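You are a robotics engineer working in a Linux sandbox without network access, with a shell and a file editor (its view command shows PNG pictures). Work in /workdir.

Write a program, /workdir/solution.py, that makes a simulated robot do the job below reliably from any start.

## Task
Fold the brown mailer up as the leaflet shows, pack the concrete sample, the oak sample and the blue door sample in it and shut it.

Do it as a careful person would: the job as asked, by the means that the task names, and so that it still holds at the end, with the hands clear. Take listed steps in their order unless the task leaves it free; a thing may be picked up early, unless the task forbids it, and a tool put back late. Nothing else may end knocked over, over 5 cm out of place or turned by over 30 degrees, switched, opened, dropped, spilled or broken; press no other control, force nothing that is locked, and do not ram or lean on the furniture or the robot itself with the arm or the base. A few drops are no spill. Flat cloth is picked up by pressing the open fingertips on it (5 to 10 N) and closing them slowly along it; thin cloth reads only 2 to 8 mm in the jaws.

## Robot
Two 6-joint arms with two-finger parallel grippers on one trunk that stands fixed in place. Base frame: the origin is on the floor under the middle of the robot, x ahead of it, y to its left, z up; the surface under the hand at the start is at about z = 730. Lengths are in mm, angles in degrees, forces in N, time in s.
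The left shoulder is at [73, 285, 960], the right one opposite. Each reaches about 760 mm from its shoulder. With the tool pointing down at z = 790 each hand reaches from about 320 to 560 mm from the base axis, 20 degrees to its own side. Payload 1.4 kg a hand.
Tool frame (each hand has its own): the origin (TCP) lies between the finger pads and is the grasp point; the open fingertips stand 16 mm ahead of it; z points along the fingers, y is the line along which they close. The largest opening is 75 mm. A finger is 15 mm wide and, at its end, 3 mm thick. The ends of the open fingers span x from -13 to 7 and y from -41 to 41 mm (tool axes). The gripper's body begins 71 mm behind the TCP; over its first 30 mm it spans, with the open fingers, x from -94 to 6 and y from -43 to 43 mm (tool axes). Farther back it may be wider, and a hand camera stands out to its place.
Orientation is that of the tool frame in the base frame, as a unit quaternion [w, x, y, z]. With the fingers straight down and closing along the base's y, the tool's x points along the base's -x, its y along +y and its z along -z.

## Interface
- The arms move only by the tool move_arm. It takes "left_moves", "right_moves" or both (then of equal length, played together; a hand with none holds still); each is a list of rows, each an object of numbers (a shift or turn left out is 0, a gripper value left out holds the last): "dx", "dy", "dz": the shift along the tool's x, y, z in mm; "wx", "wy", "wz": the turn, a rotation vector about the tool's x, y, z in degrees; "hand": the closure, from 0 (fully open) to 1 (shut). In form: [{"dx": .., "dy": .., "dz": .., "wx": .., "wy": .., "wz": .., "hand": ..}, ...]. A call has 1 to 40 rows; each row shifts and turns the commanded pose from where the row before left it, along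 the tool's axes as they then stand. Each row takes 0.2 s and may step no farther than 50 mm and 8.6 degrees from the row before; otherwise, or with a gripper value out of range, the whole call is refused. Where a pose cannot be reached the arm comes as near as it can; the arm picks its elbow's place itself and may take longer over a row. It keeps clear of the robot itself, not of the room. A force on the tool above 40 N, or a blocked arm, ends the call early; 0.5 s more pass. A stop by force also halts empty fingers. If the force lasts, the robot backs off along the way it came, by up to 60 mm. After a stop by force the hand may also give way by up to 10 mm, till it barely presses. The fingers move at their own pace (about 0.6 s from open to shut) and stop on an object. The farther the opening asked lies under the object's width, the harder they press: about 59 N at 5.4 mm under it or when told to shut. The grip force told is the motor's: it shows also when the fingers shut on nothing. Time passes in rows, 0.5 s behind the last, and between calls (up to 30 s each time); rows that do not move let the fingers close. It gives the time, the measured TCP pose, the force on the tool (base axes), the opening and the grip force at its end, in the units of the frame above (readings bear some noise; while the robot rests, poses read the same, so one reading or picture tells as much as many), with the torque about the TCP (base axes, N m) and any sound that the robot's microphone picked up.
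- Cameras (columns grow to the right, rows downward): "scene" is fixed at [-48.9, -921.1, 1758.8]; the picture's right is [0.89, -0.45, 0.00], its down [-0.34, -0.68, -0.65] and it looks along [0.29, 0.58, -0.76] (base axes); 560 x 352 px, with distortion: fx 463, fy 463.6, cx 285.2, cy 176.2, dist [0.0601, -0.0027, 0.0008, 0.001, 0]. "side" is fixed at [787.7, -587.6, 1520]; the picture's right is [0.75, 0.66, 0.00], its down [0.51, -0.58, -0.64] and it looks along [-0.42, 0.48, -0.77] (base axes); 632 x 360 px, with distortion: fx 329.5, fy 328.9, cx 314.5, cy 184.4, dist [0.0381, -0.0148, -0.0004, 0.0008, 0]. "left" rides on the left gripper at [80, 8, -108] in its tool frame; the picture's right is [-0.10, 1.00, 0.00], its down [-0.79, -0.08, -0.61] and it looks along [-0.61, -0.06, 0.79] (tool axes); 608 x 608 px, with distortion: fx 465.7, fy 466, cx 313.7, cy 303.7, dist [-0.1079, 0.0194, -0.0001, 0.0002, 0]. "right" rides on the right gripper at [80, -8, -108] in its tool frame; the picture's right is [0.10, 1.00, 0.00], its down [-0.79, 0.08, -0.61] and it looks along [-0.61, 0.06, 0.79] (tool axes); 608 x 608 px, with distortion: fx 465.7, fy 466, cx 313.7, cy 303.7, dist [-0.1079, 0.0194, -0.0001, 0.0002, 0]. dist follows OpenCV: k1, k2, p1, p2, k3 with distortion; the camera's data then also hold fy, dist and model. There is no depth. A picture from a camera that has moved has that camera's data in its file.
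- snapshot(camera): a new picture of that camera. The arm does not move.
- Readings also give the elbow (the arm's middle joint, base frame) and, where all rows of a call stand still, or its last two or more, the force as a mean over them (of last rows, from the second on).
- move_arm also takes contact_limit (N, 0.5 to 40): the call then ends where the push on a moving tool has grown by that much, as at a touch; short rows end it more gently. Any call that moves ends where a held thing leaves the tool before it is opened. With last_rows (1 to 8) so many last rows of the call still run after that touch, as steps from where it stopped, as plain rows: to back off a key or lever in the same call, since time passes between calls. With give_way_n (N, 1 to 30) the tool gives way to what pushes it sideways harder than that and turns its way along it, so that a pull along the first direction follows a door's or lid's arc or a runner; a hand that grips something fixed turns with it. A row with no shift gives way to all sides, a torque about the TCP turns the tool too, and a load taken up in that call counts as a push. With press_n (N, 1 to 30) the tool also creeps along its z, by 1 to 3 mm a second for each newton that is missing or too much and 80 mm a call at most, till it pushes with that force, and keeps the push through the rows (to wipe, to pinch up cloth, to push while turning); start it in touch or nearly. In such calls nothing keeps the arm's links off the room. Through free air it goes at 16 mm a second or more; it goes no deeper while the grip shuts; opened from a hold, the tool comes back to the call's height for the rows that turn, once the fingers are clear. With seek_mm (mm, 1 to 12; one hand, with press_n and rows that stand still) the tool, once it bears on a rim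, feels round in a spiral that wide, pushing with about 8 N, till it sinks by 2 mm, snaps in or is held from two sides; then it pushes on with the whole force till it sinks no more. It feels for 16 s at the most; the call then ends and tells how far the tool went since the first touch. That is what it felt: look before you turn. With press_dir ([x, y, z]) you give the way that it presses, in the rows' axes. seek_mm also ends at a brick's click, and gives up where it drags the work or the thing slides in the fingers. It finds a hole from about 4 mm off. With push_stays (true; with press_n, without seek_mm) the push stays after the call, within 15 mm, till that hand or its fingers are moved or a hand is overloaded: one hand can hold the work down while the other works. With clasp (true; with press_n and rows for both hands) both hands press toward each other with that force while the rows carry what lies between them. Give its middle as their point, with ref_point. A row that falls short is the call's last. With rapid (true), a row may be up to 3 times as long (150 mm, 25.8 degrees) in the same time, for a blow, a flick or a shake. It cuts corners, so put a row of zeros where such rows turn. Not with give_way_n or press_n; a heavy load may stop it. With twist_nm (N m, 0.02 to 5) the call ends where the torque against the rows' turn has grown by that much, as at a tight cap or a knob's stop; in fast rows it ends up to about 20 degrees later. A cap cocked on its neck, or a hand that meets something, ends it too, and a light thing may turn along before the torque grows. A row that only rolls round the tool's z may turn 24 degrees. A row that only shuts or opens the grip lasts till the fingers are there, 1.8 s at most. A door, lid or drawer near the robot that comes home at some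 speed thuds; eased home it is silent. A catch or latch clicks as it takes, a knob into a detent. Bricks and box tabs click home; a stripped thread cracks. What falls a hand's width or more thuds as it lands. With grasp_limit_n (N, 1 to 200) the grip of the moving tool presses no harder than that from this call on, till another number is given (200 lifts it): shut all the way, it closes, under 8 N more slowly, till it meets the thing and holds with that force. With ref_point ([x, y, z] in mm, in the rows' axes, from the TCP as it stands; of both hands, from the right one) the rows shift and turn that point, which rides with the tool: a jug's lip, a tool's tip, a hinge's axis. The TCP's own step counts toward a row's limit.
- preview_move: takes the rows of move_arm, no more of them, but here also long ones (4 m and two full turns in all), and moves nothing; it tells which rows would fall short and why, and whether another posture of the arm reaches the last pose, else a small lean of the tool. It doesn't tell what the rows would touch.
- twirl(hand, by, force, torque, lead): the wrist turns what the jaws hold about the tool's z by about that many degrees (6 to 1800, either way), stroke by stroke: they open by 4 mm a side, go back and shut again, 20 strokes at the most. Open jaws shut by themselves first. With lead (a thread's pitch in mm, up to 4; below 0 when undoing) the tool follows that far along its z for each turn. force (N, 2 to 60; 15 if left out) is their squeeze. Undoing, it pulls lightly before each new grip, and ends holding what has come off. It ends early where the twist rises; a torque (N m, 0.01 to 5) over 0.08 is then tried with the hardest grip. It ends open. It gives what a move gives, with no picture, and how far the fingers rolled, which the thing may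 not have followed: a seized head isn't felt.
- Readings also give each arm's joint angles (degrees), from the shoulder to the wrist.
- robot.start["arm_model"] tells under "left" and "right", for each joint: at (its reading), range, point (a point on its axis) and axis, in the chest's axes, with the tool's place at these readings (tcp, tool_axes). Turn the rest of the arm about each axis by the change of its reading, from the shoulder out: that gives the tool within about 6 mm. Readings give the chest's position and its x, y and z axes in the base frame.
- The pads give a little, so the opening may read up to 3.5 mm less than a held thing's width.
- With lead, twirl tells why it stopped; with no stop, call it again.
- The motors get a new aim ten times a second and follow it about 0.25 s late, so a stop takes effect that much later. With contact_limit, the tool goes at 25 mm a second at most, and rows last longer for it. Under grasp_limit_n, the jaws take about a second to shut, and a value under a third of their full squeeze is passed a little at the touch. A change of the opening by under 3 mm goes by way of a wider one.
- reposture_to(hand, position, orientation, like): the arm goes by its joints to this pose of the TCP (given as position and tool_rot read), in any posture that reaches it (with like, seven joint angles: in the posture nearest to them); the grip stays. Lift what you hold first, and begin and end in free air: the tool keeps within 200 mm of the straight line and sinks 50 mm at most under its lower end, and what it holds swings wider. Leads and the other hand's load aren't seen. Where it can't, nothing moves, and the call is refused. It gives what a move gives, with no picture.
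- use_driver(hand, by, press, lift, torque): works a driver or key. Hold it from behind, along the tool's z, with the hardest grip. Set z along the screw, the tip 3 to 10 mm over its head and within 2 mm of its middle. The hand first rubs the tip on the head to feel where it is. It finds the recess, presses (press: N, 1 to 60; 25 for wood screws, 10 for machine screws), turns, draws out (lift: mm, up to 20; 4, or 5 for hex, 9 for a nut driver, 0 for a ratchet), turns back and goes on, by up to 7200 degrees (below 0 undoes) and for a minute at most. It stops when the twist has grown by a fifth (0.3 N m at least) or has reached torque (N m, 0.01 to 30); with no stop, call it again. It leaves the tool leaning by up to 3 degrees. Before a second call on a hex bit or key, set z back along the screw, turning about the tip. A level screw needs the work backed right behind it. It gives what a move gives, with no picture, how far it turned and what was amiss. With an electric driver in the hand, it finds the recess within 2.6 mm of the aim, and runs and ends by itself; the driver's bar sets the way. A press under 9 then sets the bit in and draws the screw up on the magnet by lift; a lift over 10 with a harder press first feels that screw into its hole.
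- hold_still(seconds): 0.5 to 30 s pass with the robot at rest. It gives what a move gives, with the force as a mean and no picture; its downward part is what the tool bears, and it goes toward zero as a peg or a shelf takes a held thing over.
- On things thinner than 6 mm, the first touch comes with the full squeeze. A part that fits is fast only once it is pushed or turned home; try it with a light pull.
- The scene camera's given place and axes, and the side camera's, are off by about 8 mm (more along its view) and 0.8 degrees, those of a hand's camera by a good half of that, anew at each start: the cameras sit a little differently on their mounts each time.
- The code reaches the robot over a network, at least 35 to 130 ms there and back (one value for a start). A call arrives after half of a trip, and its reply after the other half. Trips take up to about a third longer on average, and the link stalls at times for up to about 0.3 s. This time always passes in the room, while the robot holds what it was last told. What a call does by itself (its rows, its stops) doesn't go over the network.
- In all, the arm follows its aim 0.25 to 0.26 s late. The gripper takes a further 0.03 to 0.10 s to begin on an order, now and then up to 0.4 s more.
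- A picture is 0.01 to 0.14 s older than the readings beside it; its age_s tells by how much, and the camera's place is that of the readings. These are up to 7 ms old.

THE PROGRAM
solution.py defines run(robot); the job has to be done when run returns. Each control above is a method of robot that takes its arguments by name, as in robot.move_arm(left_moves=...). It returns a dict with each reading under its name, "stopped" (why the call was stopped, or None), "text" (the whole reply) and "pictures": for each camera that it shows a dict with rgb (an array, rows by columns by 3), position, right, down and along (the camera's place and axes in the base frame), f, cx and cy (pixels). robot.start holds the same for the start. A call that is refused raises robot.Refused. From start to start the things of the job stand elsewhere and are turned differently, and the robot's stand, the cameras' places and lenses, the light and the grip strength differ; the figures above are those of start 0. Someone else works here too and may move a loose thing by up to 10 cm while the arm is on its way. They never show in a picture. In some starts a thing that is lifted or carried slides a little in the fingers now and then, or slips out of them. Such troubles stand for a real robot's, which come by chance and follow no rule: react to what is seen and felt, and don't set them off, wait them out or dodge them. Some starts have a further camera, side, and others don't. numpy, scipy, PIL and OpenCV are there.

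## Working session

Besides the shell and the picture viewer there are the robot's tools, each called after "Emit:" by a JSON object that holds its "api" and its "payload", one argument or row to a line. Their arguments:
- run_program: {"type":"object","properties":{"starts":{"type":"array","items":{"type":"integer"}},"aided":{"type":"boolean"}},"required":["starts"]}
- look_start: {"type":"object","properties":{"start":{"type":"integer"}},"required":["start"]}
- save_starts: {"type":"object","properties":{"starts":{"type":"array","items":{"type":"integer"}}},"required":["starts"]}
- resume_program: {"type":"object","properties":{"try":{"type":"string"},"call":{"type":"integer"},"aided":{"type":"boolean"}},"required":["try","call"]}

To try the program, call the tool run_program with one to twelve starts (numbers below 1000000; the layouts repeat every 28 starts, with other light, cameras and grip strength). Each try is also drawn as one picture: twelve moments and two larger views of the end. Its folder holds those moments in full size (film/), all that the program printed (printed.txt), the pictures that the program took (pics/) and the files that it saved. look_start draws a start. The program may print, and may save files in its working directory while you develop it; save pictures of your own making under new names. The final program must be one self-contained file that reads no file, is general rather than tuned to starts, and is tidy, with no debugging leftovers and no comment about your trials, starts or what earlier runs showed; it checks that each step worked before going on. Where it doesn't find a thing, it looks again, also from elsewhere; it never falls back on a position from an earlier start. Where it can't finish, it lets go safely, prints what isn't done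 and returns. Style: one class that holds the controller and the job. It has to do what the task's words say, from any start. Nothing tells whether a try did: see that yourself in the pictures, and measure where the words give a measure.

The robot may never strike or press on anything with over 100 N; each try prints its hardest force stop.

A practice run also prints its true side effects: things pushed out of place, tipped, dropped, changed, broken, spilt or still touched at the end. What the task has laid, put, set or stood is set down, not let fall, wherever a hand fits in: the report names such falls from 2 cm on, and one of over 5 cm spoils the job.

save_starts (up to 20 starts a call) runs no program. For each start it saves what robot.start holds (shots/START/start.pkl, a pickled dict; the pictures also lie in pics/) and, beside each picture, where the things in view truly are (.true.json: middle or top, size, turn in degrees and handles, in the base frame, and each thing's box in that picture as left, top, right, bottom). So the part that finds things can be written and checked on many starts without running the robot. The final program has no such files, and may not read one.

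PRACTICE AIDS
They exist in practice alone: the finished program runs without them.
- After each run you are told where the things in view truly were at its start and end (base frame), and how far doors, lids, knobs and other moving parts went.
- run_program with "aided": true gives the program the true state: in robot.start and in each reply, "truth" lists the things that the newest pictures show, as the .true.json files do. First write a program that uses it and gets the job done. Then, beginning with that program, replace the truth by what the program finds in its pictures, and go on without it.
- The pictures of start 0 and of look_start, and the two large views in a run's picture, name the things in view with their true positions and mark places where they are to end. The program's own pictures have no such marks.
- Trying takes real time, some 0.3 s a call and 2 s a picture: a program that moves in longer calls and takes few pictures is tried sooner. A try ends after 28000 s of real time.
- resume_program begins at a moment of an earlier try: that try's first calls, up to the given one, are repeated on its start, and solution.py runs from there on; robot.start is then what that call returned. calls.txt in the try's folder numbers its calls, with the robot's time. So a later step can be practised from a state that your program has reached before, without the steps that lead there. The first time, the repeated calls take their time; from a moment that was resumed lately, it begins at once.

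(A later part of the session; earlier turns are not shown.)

```bash
cd /workdir/dev; cat core.py model.py
```

```text
import numpy as np
import cv2
from scipy.ndimage import gaussian_filter, map_coordinates
from scipy.spatial.distance import cdist
from scipy.spatial.transform import Rotation

HANDS = ("left", "right")
JOINTS = [0, 1, 3, 4, 5, 6]
TABLE = 730.0
CARD = 3.0
TIP = np.array([0.0, 0.0, 16.0])
EX, EY, EZ = np.eye(3)


def unit(v):
    v = np.asarray(v, float)
    return v / np.linalg.norm(v)


def rot(axis, degrees):
    x, y, z = axis
    k = np.array([[0, -z, y], [z, 0, -x], [-y, x, 0]])
    a = np.radians(degrees)
    return np.eye(3) + np.sin(a) * k + (1 - np.cos(a)) * (k @ k)


def from_rotvec(v):
    angle = np.linalg.norm(v)
    return rot(np.asarray(v) / angle, angle) if angle > 1e-12 else np.eye(3)


def to_rotvec(m):
    v = np.array([m[2, 1] - m[1, 2], m[0, 2] - m[2, 0], m[1, 0] - m[0, 1]]) / 2
    s, c = np.linalg.norm(v), (np.trace(m) - 1) / 2
    if c < -0.9:
        return np.degrees(Rotation.from_matrix(m).as_rotvec())
    return np.degrees(v * (np.arctan2(s, c) / s if s > 1e-12 else 1.0))


def from_quat(q):
    return Rotation.from_quat([q[1], q[2], q[3], q[0]]).as_matrix()


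def nearest_rotation(m):
    u, _, v = np.linalg.svd(m)
    return u @ v


def tool_axes(z, x):
    """The tool orientation whose fingers point along z, with the camera's side toward x."""
    z = unit(z)
    x = unit(np.asarray(x, float) - z * np.dot(x, z))
    return np.column_stack([x, np.cross(z, x), z])


def leaning(toward_x, toward_y, camera):
    """Fingers down, their ends leaning by these angles, with the camera's side at this bearing."""
    z = unit([np.tan(np.radians(toward_x)), np.tan(np.radians(toward_y)), -1])
    side = rot(EZ, camera) @ EX
    return tool_axes(z, side - (z - EZ) * (z @ side) / (1 - z[2]))


def wrap(degrees):
    return (degrees + 180) % 360 - 180


def cross(a, b):
    return np.stack([a[..., 1] * b[..., 2] - a[..., 2] * b[..., 1],
                     a[..., 2] * b[..., 0] - a[..., 0] * b[..., 2],
                     a[..., 0] * b[..., 1] - a[..., 1] * b[..., 0]], -1)


# Errors of an arm: joint zeros (6), camera turn and shift (3, 3), base turn and shift (3, 3),
# joint give per N m of weight (6).
ERROR_MEAN = np.r_[np.zeros(18), 0, 0.035, 0.015, 0.3, 0.45, 0.1]
ERROR_SPREAD = np.r_[0.6, 0.8, 0.7, 2.0, 2.0, 3.0, [0.4] * 3, [3.5] * 3, 0.5, 1.0, 0.1, [15.0] * 3,
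                     0.001, 0.015, 0.02, 0.15, 0.25, 0.1]
PLAY = np.array([0, 0, 0, 0.11, 0.1, 0.05])
SOFTNESS = 1 / np.array([5.0, 5.3, 6.0, 0.32, 0.23, 0.19])
LINK_KG = np.array([1.3, 0.9, 0.45, 0.4, 0.65])


def make_arm(model, chest):
    axes = np.array(model["axis"])[JOINTS]
    return dict(at=np.array(model["at"])[JOINTS], range=np.array(model["range"])[JOINTS],
                point=np.array(model["point"])[JOINTS] + chest,
                axis=axes / np.linalg.norm(axes, axis=1)[:, None],
                tcp=np.array(model["tcp"]) + chest,
                tool=nearest_rotation(np.array(model["tool_axes"]).T), error=ERROR_MEAN.copy())


def forward(arm, q):
    """TCP, tool axes, joint points and joint axes as the motors would read them."""
    turn, shift = np.eye(3), np.zeros(3)
    points, axes = np.empty((6, 3)), np.empty((6, 3))
    for k in range(6):
        points[k], axes[k] = turn @ arm["point"][k] + shift, turn @ arm["axis"][k]
        turn = turn @ rot(arm["axis"][k], q[k] - arm["at"][k])
        shift = points[k] - turn @ arm["point"][k]
    return turn @ arm["tcp"] + shift, turn @ arm["tool"], points, axes


def weight_torque(tcp, tool, points, axes):
    centres = np.vstack([(points[1:4] + points[2:5]) / 2, points[5], tcp + tool @ [-40, 0, -95]])
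    torque = np.zeros(6)
    for k, (kg, centre) in enumerate(zip(LINK_KG, centres)):
        arm, axis = centre - points[:k + 2], axes[:k + 2]
        torque[:k + 2] -= 9.81e-3 * kg * (axis[:, 0] * arm[:, 1] - axis[:, 1] * arm[:, 0])
    return torque


def true_forward(arm, q, error=None):
    """As forward, but where the arm really is."""
    e = arm["error"] if error is None else error
    torque = weight_torque(*forward(arm, q))
    tcp, tool, points, axes = forward(arm, q + e[:6] + e[18:24] * torque + PLAY * np.tanh(torque / 0.03))
    turn = from_rotvec(e[12:15])
    shift = arm["point"][0] + e[15:18] - turn @ arm["point"][0]
    return turn @ tcp + shift, turn @ tool, points @ turn.T + shift, axes @ turn.T


# Balls that cover a hand: their middles in the tool's axes, from the shut fingertips, and their radii.
HAND_BALLS = np.array([[1, 0, -6, 6], [-7, 0, -22, 14], [-17, 0, -45, 23], [-55, 0, -70, 25],
                       [-18, 22, -93, 28], [-18, -22, -93, 28], [-70, 22, -93, 28], [-70, -22, -93, 28],
                       [-44, 0, -135, 33], [-44, 0, -182, 38], [15, 0, -132, 14], [45, 0, -132, 14],
                       [86, 0, -131, 26]], float)


def arm_balls(arm, q):
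    """Balls (x, y, z, radius) that cover the hand, the forearm and the upper arm."""
    tcp, tool, points, _ = true_forward(arm, q)
    steps = np.linspace(0, 1, 5)[:, None]
    fore = np.vstack([points[2] + (points[3] - points[2]) * steps, points[4]])
    upper = np.vstack([points[0], points[1] + (points[2] - points[1]) * steps[:4]])
    return (np.c_[(HAND_BALLS[:, :3] + TIP) @ tool.T + tcp, HAND_BALLS[:, 3]],
            np.c_[fore, np.full(len(fore), 42)], np.c_[upper, np.full(len(upper), 42)])


def gaps(balls, others):
    """How far each ball stays from the nearest of the others."""
    return (cdist(balls[:, :3], others[:, :3]) - others[:, 3]).min(1) - balls[:, 3]


def inverse(arm, tcp, tool, seed, model=true_forward, steps=40):
    """Joint readings that bring the tool to a pose, and what is left over in mm."""
    q = np.array(seed, float)
    low, high = arm["range"][:, 0] + 1.5, arm["range"][:, 1] - 1.5
    for _ in range(steps):
        at, axes_now, points, axes = model(arm, q)
        miss = np.r_[tcp - at, 120 * np.radians(to_rotvec(tool @ axes_now.T))]
        if np.linalg.norm(miss) < 0.05:
            break
        jac = np.vstack([cross(axes, at - points).T, 120 * axes.T])
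        pull = jac.T @ miss
        jac[:, ((q <= low) & (pull < 0)) | ((q >= high) & (pull > 0))] = 0
        step = np.degrees(np.linalg.solve(jac.T @ jac + 30 * np.eye(6), jac.T @ miss))
        if np.abs(step).max() < 0.002:
            break
        q = np.clip(q + step * min(1, 25 / np.abs(step).max()), low, high)
    return q, np.linalg.norm(miss)


def make_camera(picture):
    return dict(rgb=picture.get("rgb"), at=np.array(picture["position"], float),
                axes=nearest_rotation(np.column_stack([picture["right"], picture["down"], picture["along"]])),
                f=np.array([picture["f"], picture.get("fy", picture["f"])]),
                c=np.array([picture["cx"], picture["cy"]]),
                dist=np.array(picture.get("dist", np.zeros(5)), float))


def project(cam, points):
    local = (np.asarray(points, float) - cam["at"]) @ cam["axes"]
    depth = np.maximum(local[..., 2], 1e-3)
    x, y = local[..., 0] / depth, local[..., 1] / depth
    k1, k2, p1, p2, k3 = cam["dist"]
    r2 = np.minimum(x * x + y * y, 1.8)
    gain = 1 + r2 * (k1 + r2 * (k2 + r2 * k3))
    return np.stack([x * gain + 2 * p1 * x * y + p2 * (r2 + 2 * x * x),
                     y * gain + p1 * (r2 + 2 * y * y) + 2 * p2 * x * y], -1) * cam["f"] + cam["c"]


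def rays(cam, pixels):
    k = np.array([[cam["f"][0], 0, cam["c"][0]], [0, cam["f"][1], cam["c"][1]], [0, 0, 1]])
    flat = cv2.undistortPoints(np.asarray(pixels, float).reshape(-1, 1, 2), k, cam["dist"]).reshape(-1, 2)
    return np.c_[flat, np.ones(len(flat))] @ cam["axes"].T


def on_level(cam, pixels, z):
    ray = rays(cam, pixels)
    return cam["at"] + ray * ((z - cam["at"][2]) / ray[:, 2])[:, None]


def moved(cam, x, about=None):
    turn = from_rotvec(x[:3])
    about = cam["at"] if about is None else about
    return dict(cam, axes=turn @ cam["axes"], at=about + turn @ (cam["at"] - about) + x[3:6])


# The blank, in its own frame: x from the floor's middle toward the lid, y to the left, z up from the table.
# Each panel: parent, a point on its crease, the crease's axis, and its outline while flat.
HINGE_Z = CARD / 2


def blank_panels():
    def both(half):
        return half + [(x, -y) for x, y in reversed(half)]

    panels = {
        "floor": (None, (0, 0), None, both([(-61.5, 103.4), (61.5, 103.4)])),
        "front": ("floor", (-61.5, 0), EY, both([(-123.3, 1), (-126.5, 7.8), (-134.2, 11), (-134.2, 100),
                                                 (-61.5, 100)])),
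        "back": ("floor", (61.5, 0), -EY, both([(61.5, 100), (134.3, 100)])),
        "lid": ("back", (134.3, 0), -EY, both([(134.3, 92.5), (254, 92.5)])),
        "tuck": ("lid", (254, 0), -EY, both([(254, 87.2), (296, 87.2), (308, 84), (316.5, 75.5), (319.7, 64)])),
    }
    ear = [(64.5, 100), (64.5, 152.4), (68.2, 156.4), (116.8, 156.4), (129.8, 131.9), (131.8, 100)]
    for side, s in (("left", 1), ("right", -1)):
        for name, parent, y, outline in (
                ("front ear", "front", 100, [(-x, y) for x, y in reversed(ear)]),
                ("back ear", "back", 100, ear),
                ("outer", "floor", 103.4, [(-62.6, 103.4), (-62.6, 176.2), (62.6, 176.2), (62.6, 103.4)]),
                ("top", side + " outer", 176.3, [(-58.6, 176.3), (-58.4, 183.3), (58.4, 183.3), (58.6, 176.3)]),
                ("inner", side + " top", 183.3, [(-58.4, 183.3), (-55.7, 252.9), (55.7, 252.9), (58.4, 183.3)]),
                ("wing", "lid", 92.5, [(136.5, 92.5), (137, 100.4), (148.8, 122.9), (165, 139.9), (186.5, 155.4),
                                       (224.3, 155.4), (246, 92.5)])):
            panels[side + " " + name] = (parent, (0, s * y), s * EX, [(x, s * y) for x, y in outline][::s])
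    return {name: dict(parent=parent, point=np.array([*point, HINGE_Z]), axis=axis, outline=np.array(outline, float))
            for name, (parent, point, axis, outline) in panels.items()}


PANELS = blank_panels()


def panel_frames(angles):
    """Turn and shift of each panel, in the blank's frame, for these crease angles."""
    frames = {}
    for name, panel in PANELS.items():
        if panel["parent"] is None:
            frames[name] = np.eye(3), np.zeros(3)
        else:
            turn, shift = frames[panel["parent"]]
            fold = turn @ rot(panel["axis"], angles.get(name, 0.0))
            frames[name] = fold, turn @ panel["point"] + shift - fold @ panel["point"]
    return frames


def panel_grid(outline, step=11.0):
    """Points on a panel's rim and within it."""
    rim = [a + (b - a) * u for a, b in zip(outline, np.roll(outline, -1, 0))
           for u in np.linspace(0, 1, int(np.linalg.norm(b - a) / step) + 1, endpoint=False)]
    low, high = outline.min(0) + step, outline.max(0)
    within = [(x, y) for x in np.arange(low[0], high[0], step) for y in np.arange(low[1], high[1], step)
              if cv2.pointPolygonTest(outline.astype(np.float32), (x, y), True) > step / 2]
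    return np.array([(x, y, HINGE_Z) for x, y in rim + within])


GRIDS = {name: panel_grid(panel["outline"]) for name, panel in PANELS.items()}


def card_points(pose, folds):
    turn, shift = box_frame(pose)
    return np.vstack([GRIDS[name] @ r.T + t for name, (r, t) in panel_frames(folds).items()]) @ turn.T + shift


def box_frame(pose):
    return rot(EZ, pose[2]), np.array([pose[0], pose[1], TABLE])


def flat_rim():
    """Points on the flat blank's outline, with their outward normals."""
    points, normals = [], []
    for panel in PANELS.values():
        outline = panel["outline"]
        for a, b in zip(outline, np.roll(outline, -1, 0)):
            length = np.linalg.norm(b - a)
            if length < 9:
                continue
            along = (b - a) / length
            normal = np.array([-along[1], along[0]])
            for point in a + along * np.linspace(2.5, length - 2.5, max(int(length / 4), 1))[:, None]:
                beyond = tuple(point + 5 * normal)
                covered = any(cv2.pointPolygonTest(p["outline"].astype(np.float32), beyond, True) > -1.5
                              for p in PANELS.values())
                if not covered and not (abs(point[1]) > 250 and 18 < abs(point[0]) < 47):
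                    points.append([*point, CARD])
                    normals.append([*normal, 0])
    return np.array(points), np.array(normals)


def brownness(rgb):
    f = rgb.astype(np.float32)
    return (f[..., 0] - f[..., 1]) / (f[..., 0] + f[..., 1] + 30)


def find_edges(cam, points, tangents, outward, reach):
    """Where the picture passes from card to mat near each point: pixel, normal and whether it was found."""
    if "brown" not in cam:
        cam["brown"] = gaussian_filter(brownness(cam["rgb"]), 0.7)
        cam["red"] = gaussian_filter(cam["rgb"][..., 0].astype(np.float32) - 0.75 * cam["rgb"][..., 1], 0.6)
    pixel = project(cam, points)
    along = project(cam, points + tangents) - pixel
    normal = np.c_[-along[:, 1], along[:, 0]]
    normal /= np.maximum(np.linalg.norm(normal, axis=1), 1e-9)[:, None]
    normal *= np.where(((project(cam, points + outward) - pixel) * normal).sum(1) < 0, -1, 1)[:, None]
    offsets = np.arange(-reach - 4, reach + 4.01, 0.5)
    line = pixel[:, None] + normal[:, None] * offsets[None, :, None]
    brown, red = (map_coordinates(cam[k], [line[..., 1], line[..., 0]], order=1, cval=np.nan)
                  for k in ("brown", "red"))
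    drop = red[:, 6:-10] - red[:, 10:-6]
    drop = np.where((brown[:, :-16] > 0.04) & (brown[:, 16:] < 0) & np.isfinite(drop), drop, 0)
    offsets = offsets[8:-8]
    best = np.argmax(drop * np.exp(-0.5 * (offsets / reach) ** 2), 1)
    rows = np.arange(len(best))
    found = (drop[rows, best] > 5) & (best > 0) & (best < len(offsets) - 1)
    best = np.clip(best, 1, len(offsets) - 2)
    before, peak, after = drop[rows, best - 1], drop[rows, best], drop[rows, best + 1]
    fine = np.clip(0.5 * (before - after) / np.minimum(before - 2 * peak + after, -1e-6), -0.5, 0.5)
    return pixel + normal * (offsets[best] + 0.5 * fine)[:, None], normal, found


def jacobian(function, x, step=0.01):
    value = function(x)
    return value, np.column_stack([(function(x + d) - value) / step for d in np.eye(len(x)) * step])


def place_camera(cam, pose, reaches, spread=(4.0, 20.0)):
    """Fit a camera's place to the flat blank lying at a pose. Gives the camera, its information and the match."""
    turn, shift = box_frame(pose)
    points, normals = RIM[0] @ turn.T + shift, RIM[1] @ turn.T
    tangents = cross(normals, EZ)
    find_edges(cam, points[:1], tangents[:1], normals[:1], 1)
    x = np.zeros(6)
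    for reach in reaches:
        target, normal, found = find_edges(moved(cam, x), points, tangents, normals, reach)
        if found.sum() < 20:
            return cam, None, 0
        scale = max(reach / 5, 0.5)
        prior = np.diag(np.repeat(1 / np.array(spread) ** 2, 3)) * 4 * scale ** 2

        def miss(x):
            return ((project(moved(cam, x), points[found]) - target[found]) * normal[found]).sum(1)

        for _ in range(4):
            error, jac = jacobian(miss, x)
            weight = 1 / (1 + (error / scale) ** 2)
            information = jac.T @ (jac * weight[:, None])
            x = x - np.linalg.solve(information + prior, jac.T @ (weight * error) + prior @ x)
    return moved(cam, x), information, int((np.abs(miss(x)) < 1).sum())


RIM = flat_rim()
```

```bash
cd /workdir/dev; cat ctl.py
```

```text
class Controller:
    def __init__(self, robot):
        self.robot = robot
        self.now = dict(robot.start)
        chest = np.array(robot.start["chest position"])
        self.arms = {h: make_arm(robot.start["arm_model"][h], chest) for h in HANDS}
        self.command = {h: self.read_pose(h) for h in HANDS}
        self.aim = {h: self.joints(h) for h in HANDS}
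        self.lean = {h: np.zeros(6) for h in HANDS}
        self.push = {h: np.zeros(3) for h in HANDS}
        self.sights = []
        self.poses = []
        self.box = None
        self.folds = {}

    # ---- readings
    def joints(self, hand):
        return np.array(self.now[hand + "_joint angles"])[JOINTS]

    def read_pose(self, hand):
        return np.array(self.now[hand + "_position"], float), from_quat(self.now[hand + "_tool_rot"])

    def correction(self, hand, q, error=None):
        read, read_axes = forward(self.arms[hand], q)[:2]
        true, true_axes = true_forward(self.arms[hand], q, error)[:2]
        turn = true_axes @ read_axes.T
        return turn, true - turn @ read, read_axes

    def true_pose(self, hand):
        turn, shift, _ = self.correction(hand, self.joints(hand))
        tcp, tool = self.read_pose(hand)
        return turn @ tcp + shift, turn @ tool

    def true_camera(self, hand, q, cam, error=None):
        e = self.arms[hand]["error"] if error is None else error
        turn, shift, tool = self.correction(hand, q, e)
        return dict(cam, at=turn @ (cam["at"] + tool @ e[9:12]) + shift,
                    axes=turn @ from_rotvec(tool @ e[6:9]) @ cam["axes"])

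    def picture(self, camera):
        return make_camera(self.robot.snapshot(camera=camera)["pictures"][camera])

    # ---- motion
    def play(self, paths, grips=None, **options):
        """Send one row for each joint posture in the paths."""
        count = max(len(path) for path in paths.values())
        for first in range(0, count, 40):
            rows = {}
            for hand, path in paths.items():
                rows[hand] = []
                for i in range(first, min(first + 40, count)):
                    self.aim[hand] = path[min(i, len(path) - 1)]
                    tcp, tool = forward(self.arms[hand], self.aim[hand])[:2]
                    last, last_tool = self.command[hand]
                    step = np.r_[last_tool.T @ (tcp - last), to_rotvec(last_tool.T @ tool)]
                    row = dict(zip(("dx", "dy", "dz", "wx", "wy", "wz"), map(float, step)))
                    if grips and grips.get(hand) is not None:
                        grip = np.atleast_1d(grips[hand])
                        row["hand"] = float(grip[min(i, len(grip) - 1)])
                    rows[hand].append(row)
                    self.command[hand] = tcp, tool
            reply = self.robot.move_arm(**{h + "_moves": r for h, r in rows.items()}, **options)
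            self.now.update(reply)
            if "out of reach" in reply["text"]: print("SHORT", [l for l in reply["text"].split("\n") if "out of reach" in l])
            if reply["stopped"] or "out of reach" in reply["text"]:
                for hand in paths:
                    self.aim[hand], self.lean[hand], self.push[hand] = self.joints(hand), np.zeros(6), np.zeros(3)
                    self.synchronise(hand)
                return False
        return True

    def joint_path(self, hand, goal, start=None, step=40.0, turn=7.5):
        arm = self.arms[hand]
        start = self.aim[hand] if start is None else start
        poses = [forward(arm, start + (goal - start) * u)[:2] for u in np.linspace(0, 1, 9)]
        need = max(max(np.linalg.norm(a[0] - b[0]) / step, np.linalg.norm(to_rotvec(a[1].T @ b[1])) / turn)
                   for a, b in zip(poses, poses[1:]))
        return [start + (goal - start) * u for u in np.linspace(0, 1, int(8 * need) + 2)[1:]]

    def solve(self, hand, tip, tool, seed=None):
        return inverse(self.arms[hand], tip - tool @ TIP, tool, self.aim[hand] if seed is None else seed)

    def tip_path(self, hand, way, step=30.0, turn=7.0):
        """Joint postures that carry the fingertips straight through these poses, pushing with these forces."""
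        arm, q = self.arms[hand], self.aim[hand]
        rest = q - self.lean[hand]
        tcp, tool = true_forward(arm, rest)[:2]
        tip, push, path = tcp + tool @ TIP, self.push[hand], []
        for next_tip, next_tool, next_push in way:
            spin = to_rotvec(tool.T @ next_tool)
            count = int(max(np.linalg.norm(next_tip - tip) / step, np.linalg.norm(spin) / turn,
                            np.linalg.norm(next_push - push) / 4) * 0.999) + 1
            for u in np.arange(1, count + 1) / count:
                place = tip + (next_tip - tip) * u
                rest, miss = self.solve(hand, place, tool @ from_rotvec(spin * u), rest)
                if miss > 3:
                    print("MISS", hand, np.round(place), round(miss, 1), np.round(rest))
                points, axes = true_forward(arm, rest)[2:]
                torque = cross(axes, place - points) @ (push + (next_push - push) * u) / 1000
                self.lean[hand] = torque * (SOFTNESS + arm["error"][18:24])
                path += self.joint_path(hand, rest + self.lean[hand], q, 48.0, 8.3)
                q = path[-1]
            tip, tool, push = next_tip, next_tool, next_push
        self.push[hand] = push
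        return path

    def synchronise(self, hand):
        """Make the commanded pose known exactly, by a move to the pose of the last aim or to one a little higher."""
        arm = self.arms[hand]
        here, tool = self.command[hand] = forward(arm, self.aim[hand])[:2]
        x, y, z, w = Rotation.from_matrix(tool).as_quat()
        for tcp in (here, here + [0, 0, 8], here + [12, 0, 12], here - 25 * tool[:, 2]):
            q = inverse(arm, tcp, tool, self.aim[hand], forward)[0]
            try:
                self.now.update(self.robot.reposture_to(hand=hand, position=[float(v) for v in tcp],
                                                        orientation=[float(w), float(x), float(y), float(z)],
                                                        like=[float(v) for v in np.insert(q, 2, 0)]))
            except self.robot.Refused:
                continue
            self.aim[hand], self.command[hand] = q, (tcp, tool)
            return

    # ---- calibration
    def sight(self, hand, reaches):
        cam, q = self.picture(hand), self.joints(hand)
        seen, information, match = place_camera(self.true_camera(hand, q, cam), self.box, reaches)
        if match < 40:
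            return False
        turn, shift = box_frame(self.box)
        both = np.kron(np.eye(2), turn)
        tcp, _, points, axes = forward(self.arms[hand], q)
        jitter = 0.06 * np.vstack([axes.T, np.radians(cross(axes, cam["at"] - points)).T])
        noise = 0.8 * np.linalg.inv(information + 1e-4 * np.eye(6)) + jitter @ jitter.T
        self.sights.append(dict(hand=hand, q=q, cam=dict(at=cam["at"], axes=cam["axes"]), pose=len(self.poses) - 1,
                                at=turn.T @ (seen["at"] - shift), axes=turn.T @ seen["axes"], match=match,
                                whiten=np.linalg.inv(np.linalg.cholesky(both.T @ noise @ both))))
        return True

    def calibrate(self):
        """Fit both arms' errors and the blank's poses to all sights so far."""
        x = np.r_[self.arms["left"]["error"], self.arms["right"]["error"], np.ravel(self.poses)]
        mean = np.r_[ERROR_MEAN, ERROR_MEAN, np.ravel(self.poses)]
        weight = 1 / np.r_[ERROR_SPREAD, ERROR_SPREAD, np.tile([50, 50, 20], len(self.poses))] ** 2
        for _ in range(2):
            normal, pull = np.diag(weight), weight * (x - mean)
            for i, hand in enumerate(HANDS):
                arm, used = self.arms[hand], np.arange(24) + 24 * i
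                error, jac = jacobian(lambda e: (true_forward(arm, arm["at"], e)[0] - arm["tcp"]) / 4.0, x[used])
                normal[np.ix_(used, used)] += jac.T @ jac
                pull[used] += jac.T @ error
            for s in self.sights:
                used = np.r_[np.arange(24) + 24 * HANDS.index(s["hand"]), 48 + 3 * s["pose"] + np.arange(3)]

                def miss(y):
                    cam = self.true_camera(s["hand"], s["q"], s["cam"], y[:24])
                    turn, shift = box_frame(y[24:])
                    return s["whiten"] @ np.r_[to_rotvec(turn.T @ cam["axes"] @ s["axes"].T),
                                               turn.T @ (cam["at"] - shift) - s["at"]]

                error, jac = jacobian(miss, x[used])
                s["miss"] = np.linalg.norm(error)
                trust = min(1.0, 6 / s["miss"]) ** 2 if _ else 1.0
                normal[np.ix_(used, used)] += trust * jac.T @ jac
                pull[used] += trust * jac.T @ error
            x = x - np.linalg.solve(normal, pull)
        self.arms["left"]["error"], self.arms["right"]["error"] = x[:24], x[24:48]
        self.poses = list(x[48:].reshape(-1, 3))
        self.box = self.poses[-1].copy()
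```

```bash
cd /workdir/dev; cat job.py
```

```text
TIP_CORNERS = np.array([[x, s * y, z] for x, y, z in ((6.5, 2.5, 0), (-3, 2.5, 0), (-12, 3.5, -5)) for s in (1, -1)])
NO_PUSH = np.zeros(3)
SHUT, OPEN = 1.0, 0.0
OTHER = {"left": "right", "right": "left"}


def face_point(panel, xy, folds, lean, gap=0.0):
    """Where the shut fingertips stand when they touch a panel's outer face at a place."""
    turn, shift = panel_frames(folds)[panel]
    normal = turn[:, 2]
    return turn @ [*xy, 0] + shift - normal * ((TIP_CORNERS @ leaning(*lean).T @ normal).max() + gap)


class Job(Controller):
    # ---- strokes in the blank's frame
    def at(self, point, lean, push=NO_PUSH, pad=NO_PUSH):
        turn, shift = box_frame(self.box)
        tool = turn @ leaning(*lean)
        return turn @ point + shift - tool @ pad, tool, turn @ push

    def tip_pose(self, hand):
        tcp, tool = true_forward(self.arms[hand], self.aim[hand] - self.lean[hand])[:2]
        return tcp + tool @ TIP, tool

    def stroke(self, hand, way, grip=None, step=12.0):
        return self.play({hand: self.tip_path(hand, way, step)}, {hand: grip})

    def route(self, hand, goal):
        """Joint postures that lead to a posture, clear of the card, the robot and the room."""
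        arm, start = self.arms[hand], self.aim[hand]
        card = card_points(self.box, self.folds)
        card = np.c_[card, np.zeros(len(card))][card[:, 2] > TABLE + 6]
        other = np.vstack(arm_balls(self.arms[OTHER[hand]], self.aim[OTHER[hand]] - self.lean[OTHER[hand]])) + [0, 0, 0, 12]
        things = np.vstack([card, other])

        def room(q):
            fingers, fore, upper = arm_balls(arm, q)
            balls = np.vstack([fingers, fore])
            x, y, z, radius = balls.T
            return np.r_[gaps(balls, things), gaps(fingers, upper), z - radius - TABLE - 18,
                         np.maximum(x - 130, np.maximum(870 - z, z - 919)) - radius + 10,
                         np.maximum(z - 960, np.minimum(250 - y, 640 - x)) - radius]

        wanted = np.minimum(np.minimum(room(start), room(goal)) - 2, 20)

        def judge(vias):
            knots, crowding, length = [start, *vias, goal], 0.0, 0.0
            for a, b in zip(knots, knots[1:]):
                span = np.abs((b - a) * [1.5, 1.5, 1.3, 1, 0.7, 0.4]).max()
                length += np.linalg.norm(b - a)
                for u in np.linspace(1, 0, int(span / 5) + 1, endpoint=False):
                    crowding += np.maximum(wanted - room(a + (b - a) * u), 0).max() ** 2
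            return crowding + 0.1 * length, crowding

        def raised(q, by):
            tcp, tool = true_forward(arm, q)[:2]
            return inverse(arm, tcp + by * EZ, tool, q, steps=8)[0]

        cost, crowding, vias = *judge([]), []
        if crowding > 15:
            options = [[raised(start, a), raised(goal, b)] for a, b in ((60, 60), (160, 60), (60, 160), (200, 200))]
            cost, crowding, vias = min(((*judge(v), v) for v in options), key=lambda option: option[0])
        chance = np.random.default_rng(0)
        for k in range(250):
            if crowding <= 15:
                break
            shake = chance.normal(0, chance.choice([3, 8, 20]), (2, 6)) * (chance.random((2, 1)) < 0.7)
            trial = list(np.clip(vias + shake, arm["range"][:, 0] + 4, arm["range"][:, 1] - 4))
            verdict = judge(trial)
            if verdict[0] < cost:
                (cost, crowding), vias = verdict, trial
        if vias: print("route", hand, k, round(crowding))
        knots = [start, *vias, goal]
        return [q for a, b in zip(knots, knots[1:]) for q in self.joint_path(hand, b, a)]

    def fly(self, hand, pose, grip=None):
        goal, miss = self.solve(hand, *pose[:2], self.arms[hand]["at"])
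        if miss > 3: print("MISS fly", hand, pose[0], miss, goal)
        return self.play({hand: self.route(hand, goal)}, {hand: grip})

    def rise(self, hand, by=70.0):
        tip, tool = self.tip_pose(hand)
        return self.tip_path(hand, [(tip, tool, NO_PUSH), (tip - 8 * tool[:, 2], tool, NO_PUSH),
                                    (tip - by * tool[:, 2], tool, NO_PUSH)])

    def lift_off(self, hands, by=70.0):
        self.play({hand: self.rise(hand, by) for hand in hands})

    def park(self, hands=HANDS):
        for hand in hands:
            self.fly(hand, (np.array([300, 300 if hand == "left" else -330, 990.0]), leaning(0, 0, 180)), SHUT)

    def upright(self, hand, point):
        """An orientation that reaches a point well: leaning outward the farther away it is."""
        out = point[:2] - self.arms[hand]["point"][0][:2]
        tilt = np.radians(np.clip((np.linalg.norm(out) - 370) / 7, 0, 38))
        return tool_axes([*(unit(out) * np.sin(tilt)), -np.cos(tilt)], [*-out, 0])

    def set_down(self, poses, force, above=60.0):
        """Put fingertips on places and press."""
        for hand, (tip, tool) in poses.items():
            self.fly(hand, (tip - above * tool[:, 2], tool), SHUT)
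        self.play({h: self.tip_path(h, [(tip - 10 * tool[:, 2], tool, NO_PUSH)])
                   + self.tip_path(h, [(tip, tool, NO_PUSH), (tip, tool, -force * EZ)], 6)
                   for h, (tip, tool) in poses.items()})

    def hold(self, hand, xy, lean, force=14.0, above=60.0):
        self.set_down({hand: self.at([*xy, CARD + 2], lean)[:2]}, force, above)

    def drag(self, tracks, force=6.0):
        """Press fingertips on things and slide them along these tracks."""
        self.set_down({h: (track[0], self.upright(h, track[0])) for h, track in tracks.items()}, force)
        paths = {}
        for hand, track in tracks.items():
            track = np.vstack([track, track[-1] + 9 * unit(track[-1] - track[-2] + 1e-6)])
            way = [(b, self.upright(hand, b), force * (0.4 * unit(b - a + 1e-6) - EZ)) for a, b in zip(track, track[1:])]
            paths[hand] = self.tip_path(hand, way + [(*way[-1][:2], -force * EZ)], 40)
        self.play(paths)
        for hand in tracks: self.note('dragged', hand)
        self.lift_off(tracks, 50)

    def slide_blank(self, goal):
        spots = np.array([[x, y, CARD + 2] for x in range(-120, 311, 20) for y in range(-240, 241, 20)
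                          if all(any(cv2.pointPolygonTest(p["outline"].astype(np.float32), (x + dx, y + dy), True) > -3
                                     for p in PANELS.values()) for dx in (-12, 12) for dy in (-12, 12))], float)
        for _ in range(8):
            self.look()
            left = np.r_[goal[:2] - self.box[:2], wrap(goal[2] - self.box[2])]
            if np.linalg.norm(left[:2]) < 15 and abs(left[2]) < 5:
                return
            count = int(max(np.linalg.norm(left[:2]) / 12, abs(left[2]) / 3)) + 3
            frames = [box_frame(self.box + left * u) for u in np.linspace(0, 1, count)]
            tracks = np.array([spots @ turn.T + shift for turn, shift in frames])
            ease = {}
            for hand in HANDS:
                reach = np.linalg.norm(tracks[..., :2] - self.arms[hand]["point"][0][:2], axis=2)
                ease[hand] = np.minimum(np.minimum(590 - reach, reach - 240), tracks[..., 0] - self.table_edge - 15)
            apart = tracks[:, :, None, :2] - tracks[:, None, :, :2]
            both = np.minimum(np.minimum(ease["left"][:, :, None], ease["right"][:, None]),
                              np.minimum(apart[..., 1] - 110, np.linalg.norm(apart, axis=3) - 190))
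            both = np.minimum.accumulate(both)
            steps = int((both.max((1, 2)) > 0).sum())
            i, j = np.unravel_index(both[steps - 1].argmax(), both.shape[1:])
            print("slide", self.box, steps, count, spots[i], spots[j], both[steps - 1].max())
            self.drag({"left": tracks[:steps, i], "right": tracks[:steps, j]})

    # ---- folding
    def peel(self, hand, hinge, outward, length, camera, top, force, sideways=0.0, start=0.0):
        """Raise a flap by the friction of one open finger's pad against its edge, and ease it back.

        The second finger stays low and keeps the panel behind the crease down. The other hand holds the blank
        and pushes back."""
        hinge, outward, holder = np.array([*hinge, 2.0]), np.array([*outward, 0.0]), OTHER[hand]
        held, weight = self.tip_pose(holder), self.push[holder]
        lower = min(length * np.sin(np.radians(start)), 5.0)

        def pose(angle, push, beyond=0.0, above=0.0, up=0.0):
            radial = outward * np.cos(np.radians(angle)) + EZ * np.sin(np.radians(angle))
            tilt = np.degrees(np.arcsin((7 - 0.88 * length * radial[2]) / 75))
            lean = (*(-tilt * outward + sideways * cross(EZ, outward))[:2], camera)
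            tool = leaning(*lean)
            pad = np.array([2 - np.clip(30 * tool[2, 0], -4.5, 4.5), 37.5 * np.sign(tool[:, 1] @ outward), -lower])
            return self.at(hinge + (length + beyond) * radial + above * EZ, lean, up * EZ - push * radial, pad)

        def braced(way, step):
            paths = {hand: [], holder: []}
            for knot in way:
                path = self.tip_path(hand, [knot], step)
                after = self.tip_path(holder, [(*held, weight - 0.4 * knot[2] * [1, 1, 0])])[-1]
                paths[hand] += path
                paths[holder] += list(np.linspace(self.aim[holder], after, len(path) + 1)[1:])
                self.aim[hand], self.aim[holder] = path[-1], after
            self.play(paths)

        down = 4.0 if start < 5 else 0.0
        self.fly(hand, pose(start, 0, 10, 50), OPEN)
        self.stroke(hand, [pose(start, 0, 5, 7)], step=25)
        braced([pose(start, 0, 4, -1), pose(start, 0, 4, -1.5, -down), pose(start, force / 2, 0, -1.5, -down),
                pose(start, force, 0, -1.5, -down * 0.75)], 3)
        self.snote("in", hand)
        braced([pose(angle, force, up=2) for angle in np.linspace(start, top, 6)[1:]], 4)
        self.snote("arc", hand)
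        braced([pose(top * 0.75, force * 0.8), pose(top / 2, force * 0.6), pose(top / 2, 0, 3)], 6)
        self.stroke(hand, [pose(top / 2, 0, 14), pose(top / 2, 0, 20, 40)], step=20)
        self.snote("off", hand)

    def loosen(self, hand, flap, *how, **options):
        """Peel a flap till it rests high enough for the fingertips to get under it."""
        for _ in range(5):
            self.look()
            if self.folds[flap] > 11.5:
                return
            self.peel(hand, *how, start=max(self.folds[flap], 0), **options)

    def follow(self, hand, knots, step=12.0):
        """Carry the shut fingertips over places on panels: (panel, place, crease angles, lean)."""
        self.stroke(hand, [self.at(face_point(*knot), knot[3]) for knot in knots], SHUT, step)
        self.note("follow %s" % list(knots[-1][2].values()), hand)

    def slip_under(self, hand, edge, outward, lean, depth=12.0):
        """Bring the shut fingertips, just over the table, under a flap's raised edge."""
        edge, outward = np.array([*edge, -(TIP_CORNERS @ leaning(*lean).T)[:, 2].min()]), np.array([*outward, 0.0])
        self.fly(hand, self.at(edge + 30 * outward + 45 * EZ, lean), SHUT)
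        self.stroke(hand, [self.at(edge + 14 * outward + 8 * EZ, lean)], step=20)
        self.stroke(hand, [self.at(edge + 8 * outward + EZ, lean), self.at(edge - depth * outward + EZ, lean)], step=6)
        self.note("under", hand)

    def loosen_tuck(self):
        self.look()
        self.hold("left", (-10, 0), (40, 20, 270), 22)
        self.loosen("right", "tuck", (254, 0), (1, 0), 65.7, 270, 42, 12)
        self.lift_off(["left"])

    def raise_front(self):
        self.look()
        self.hold("right", (30, -45), (-40, 15, 255), 22)
        self.loosen("left", "front", (-61.5, -45), (-1, 0), 72.8, 270, 40, 15, sideways=-22)

        def knots(rows):
            return [("front", (-121, -45), dict(front=angle), (lean, 5, 270)) for angle, lean in rows]

        self.slip_under("left", (-132, -45), (-1, 0), (48, 5, 270))
        self.follow("left", knots([(30, 48), (50, 48)]))
        self.follow("left", knots([(70, 48), (90, 48)]))
        self.follow("left", knots([(110, 45), (125, 42), (140, 42), (148, 42)]))
        self.follow("left", knots([(125, 42), (105, 45), (85, 45), (60, 45)]))
        self.lift_off(HANDS)

    def raise_back(self):
        self.look()
        self.hold("left", (-30, -190), (22, 7, 122), 22)
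        low, middle, high = (-45, 25, 255), (-40, 12, 255), (-25, 15, 255)

        def knots(rows):
            return [("tuck", (298, -30), dict(back=back, lid=lid, tuck=tuck), lean) for back, lid, tuck, lean in rows]

        self.slip_under("right", (317, -30), (1, 0), low)
        self.follow("right", knots([(3, 3, 26, low), (22, 14, 25, low), (40, 16, 24, (-40, 20, 255))]), 18)
        self.follow("right", knots([(60, 17, 24, middle), (78, 17, 24, high), (94, 17, 24, high), (108, 17, 24, high)]), 18)
        self.follow("right", knots([(120, 18, 24, high), (135, 18, 24, high)]), 18)
        self.follow("right", knots([(143, 18, 23, high)]), 18)
        self.follow("right", knots([(135, 12, 18, high), (120, 10, 17, high), (105, 8, 17, high), (95, 6, 17, high),
                                    (80, 3, 17, high), (64, 0, 17, middle)]), 25)
        self.lift_off(["left"])
```

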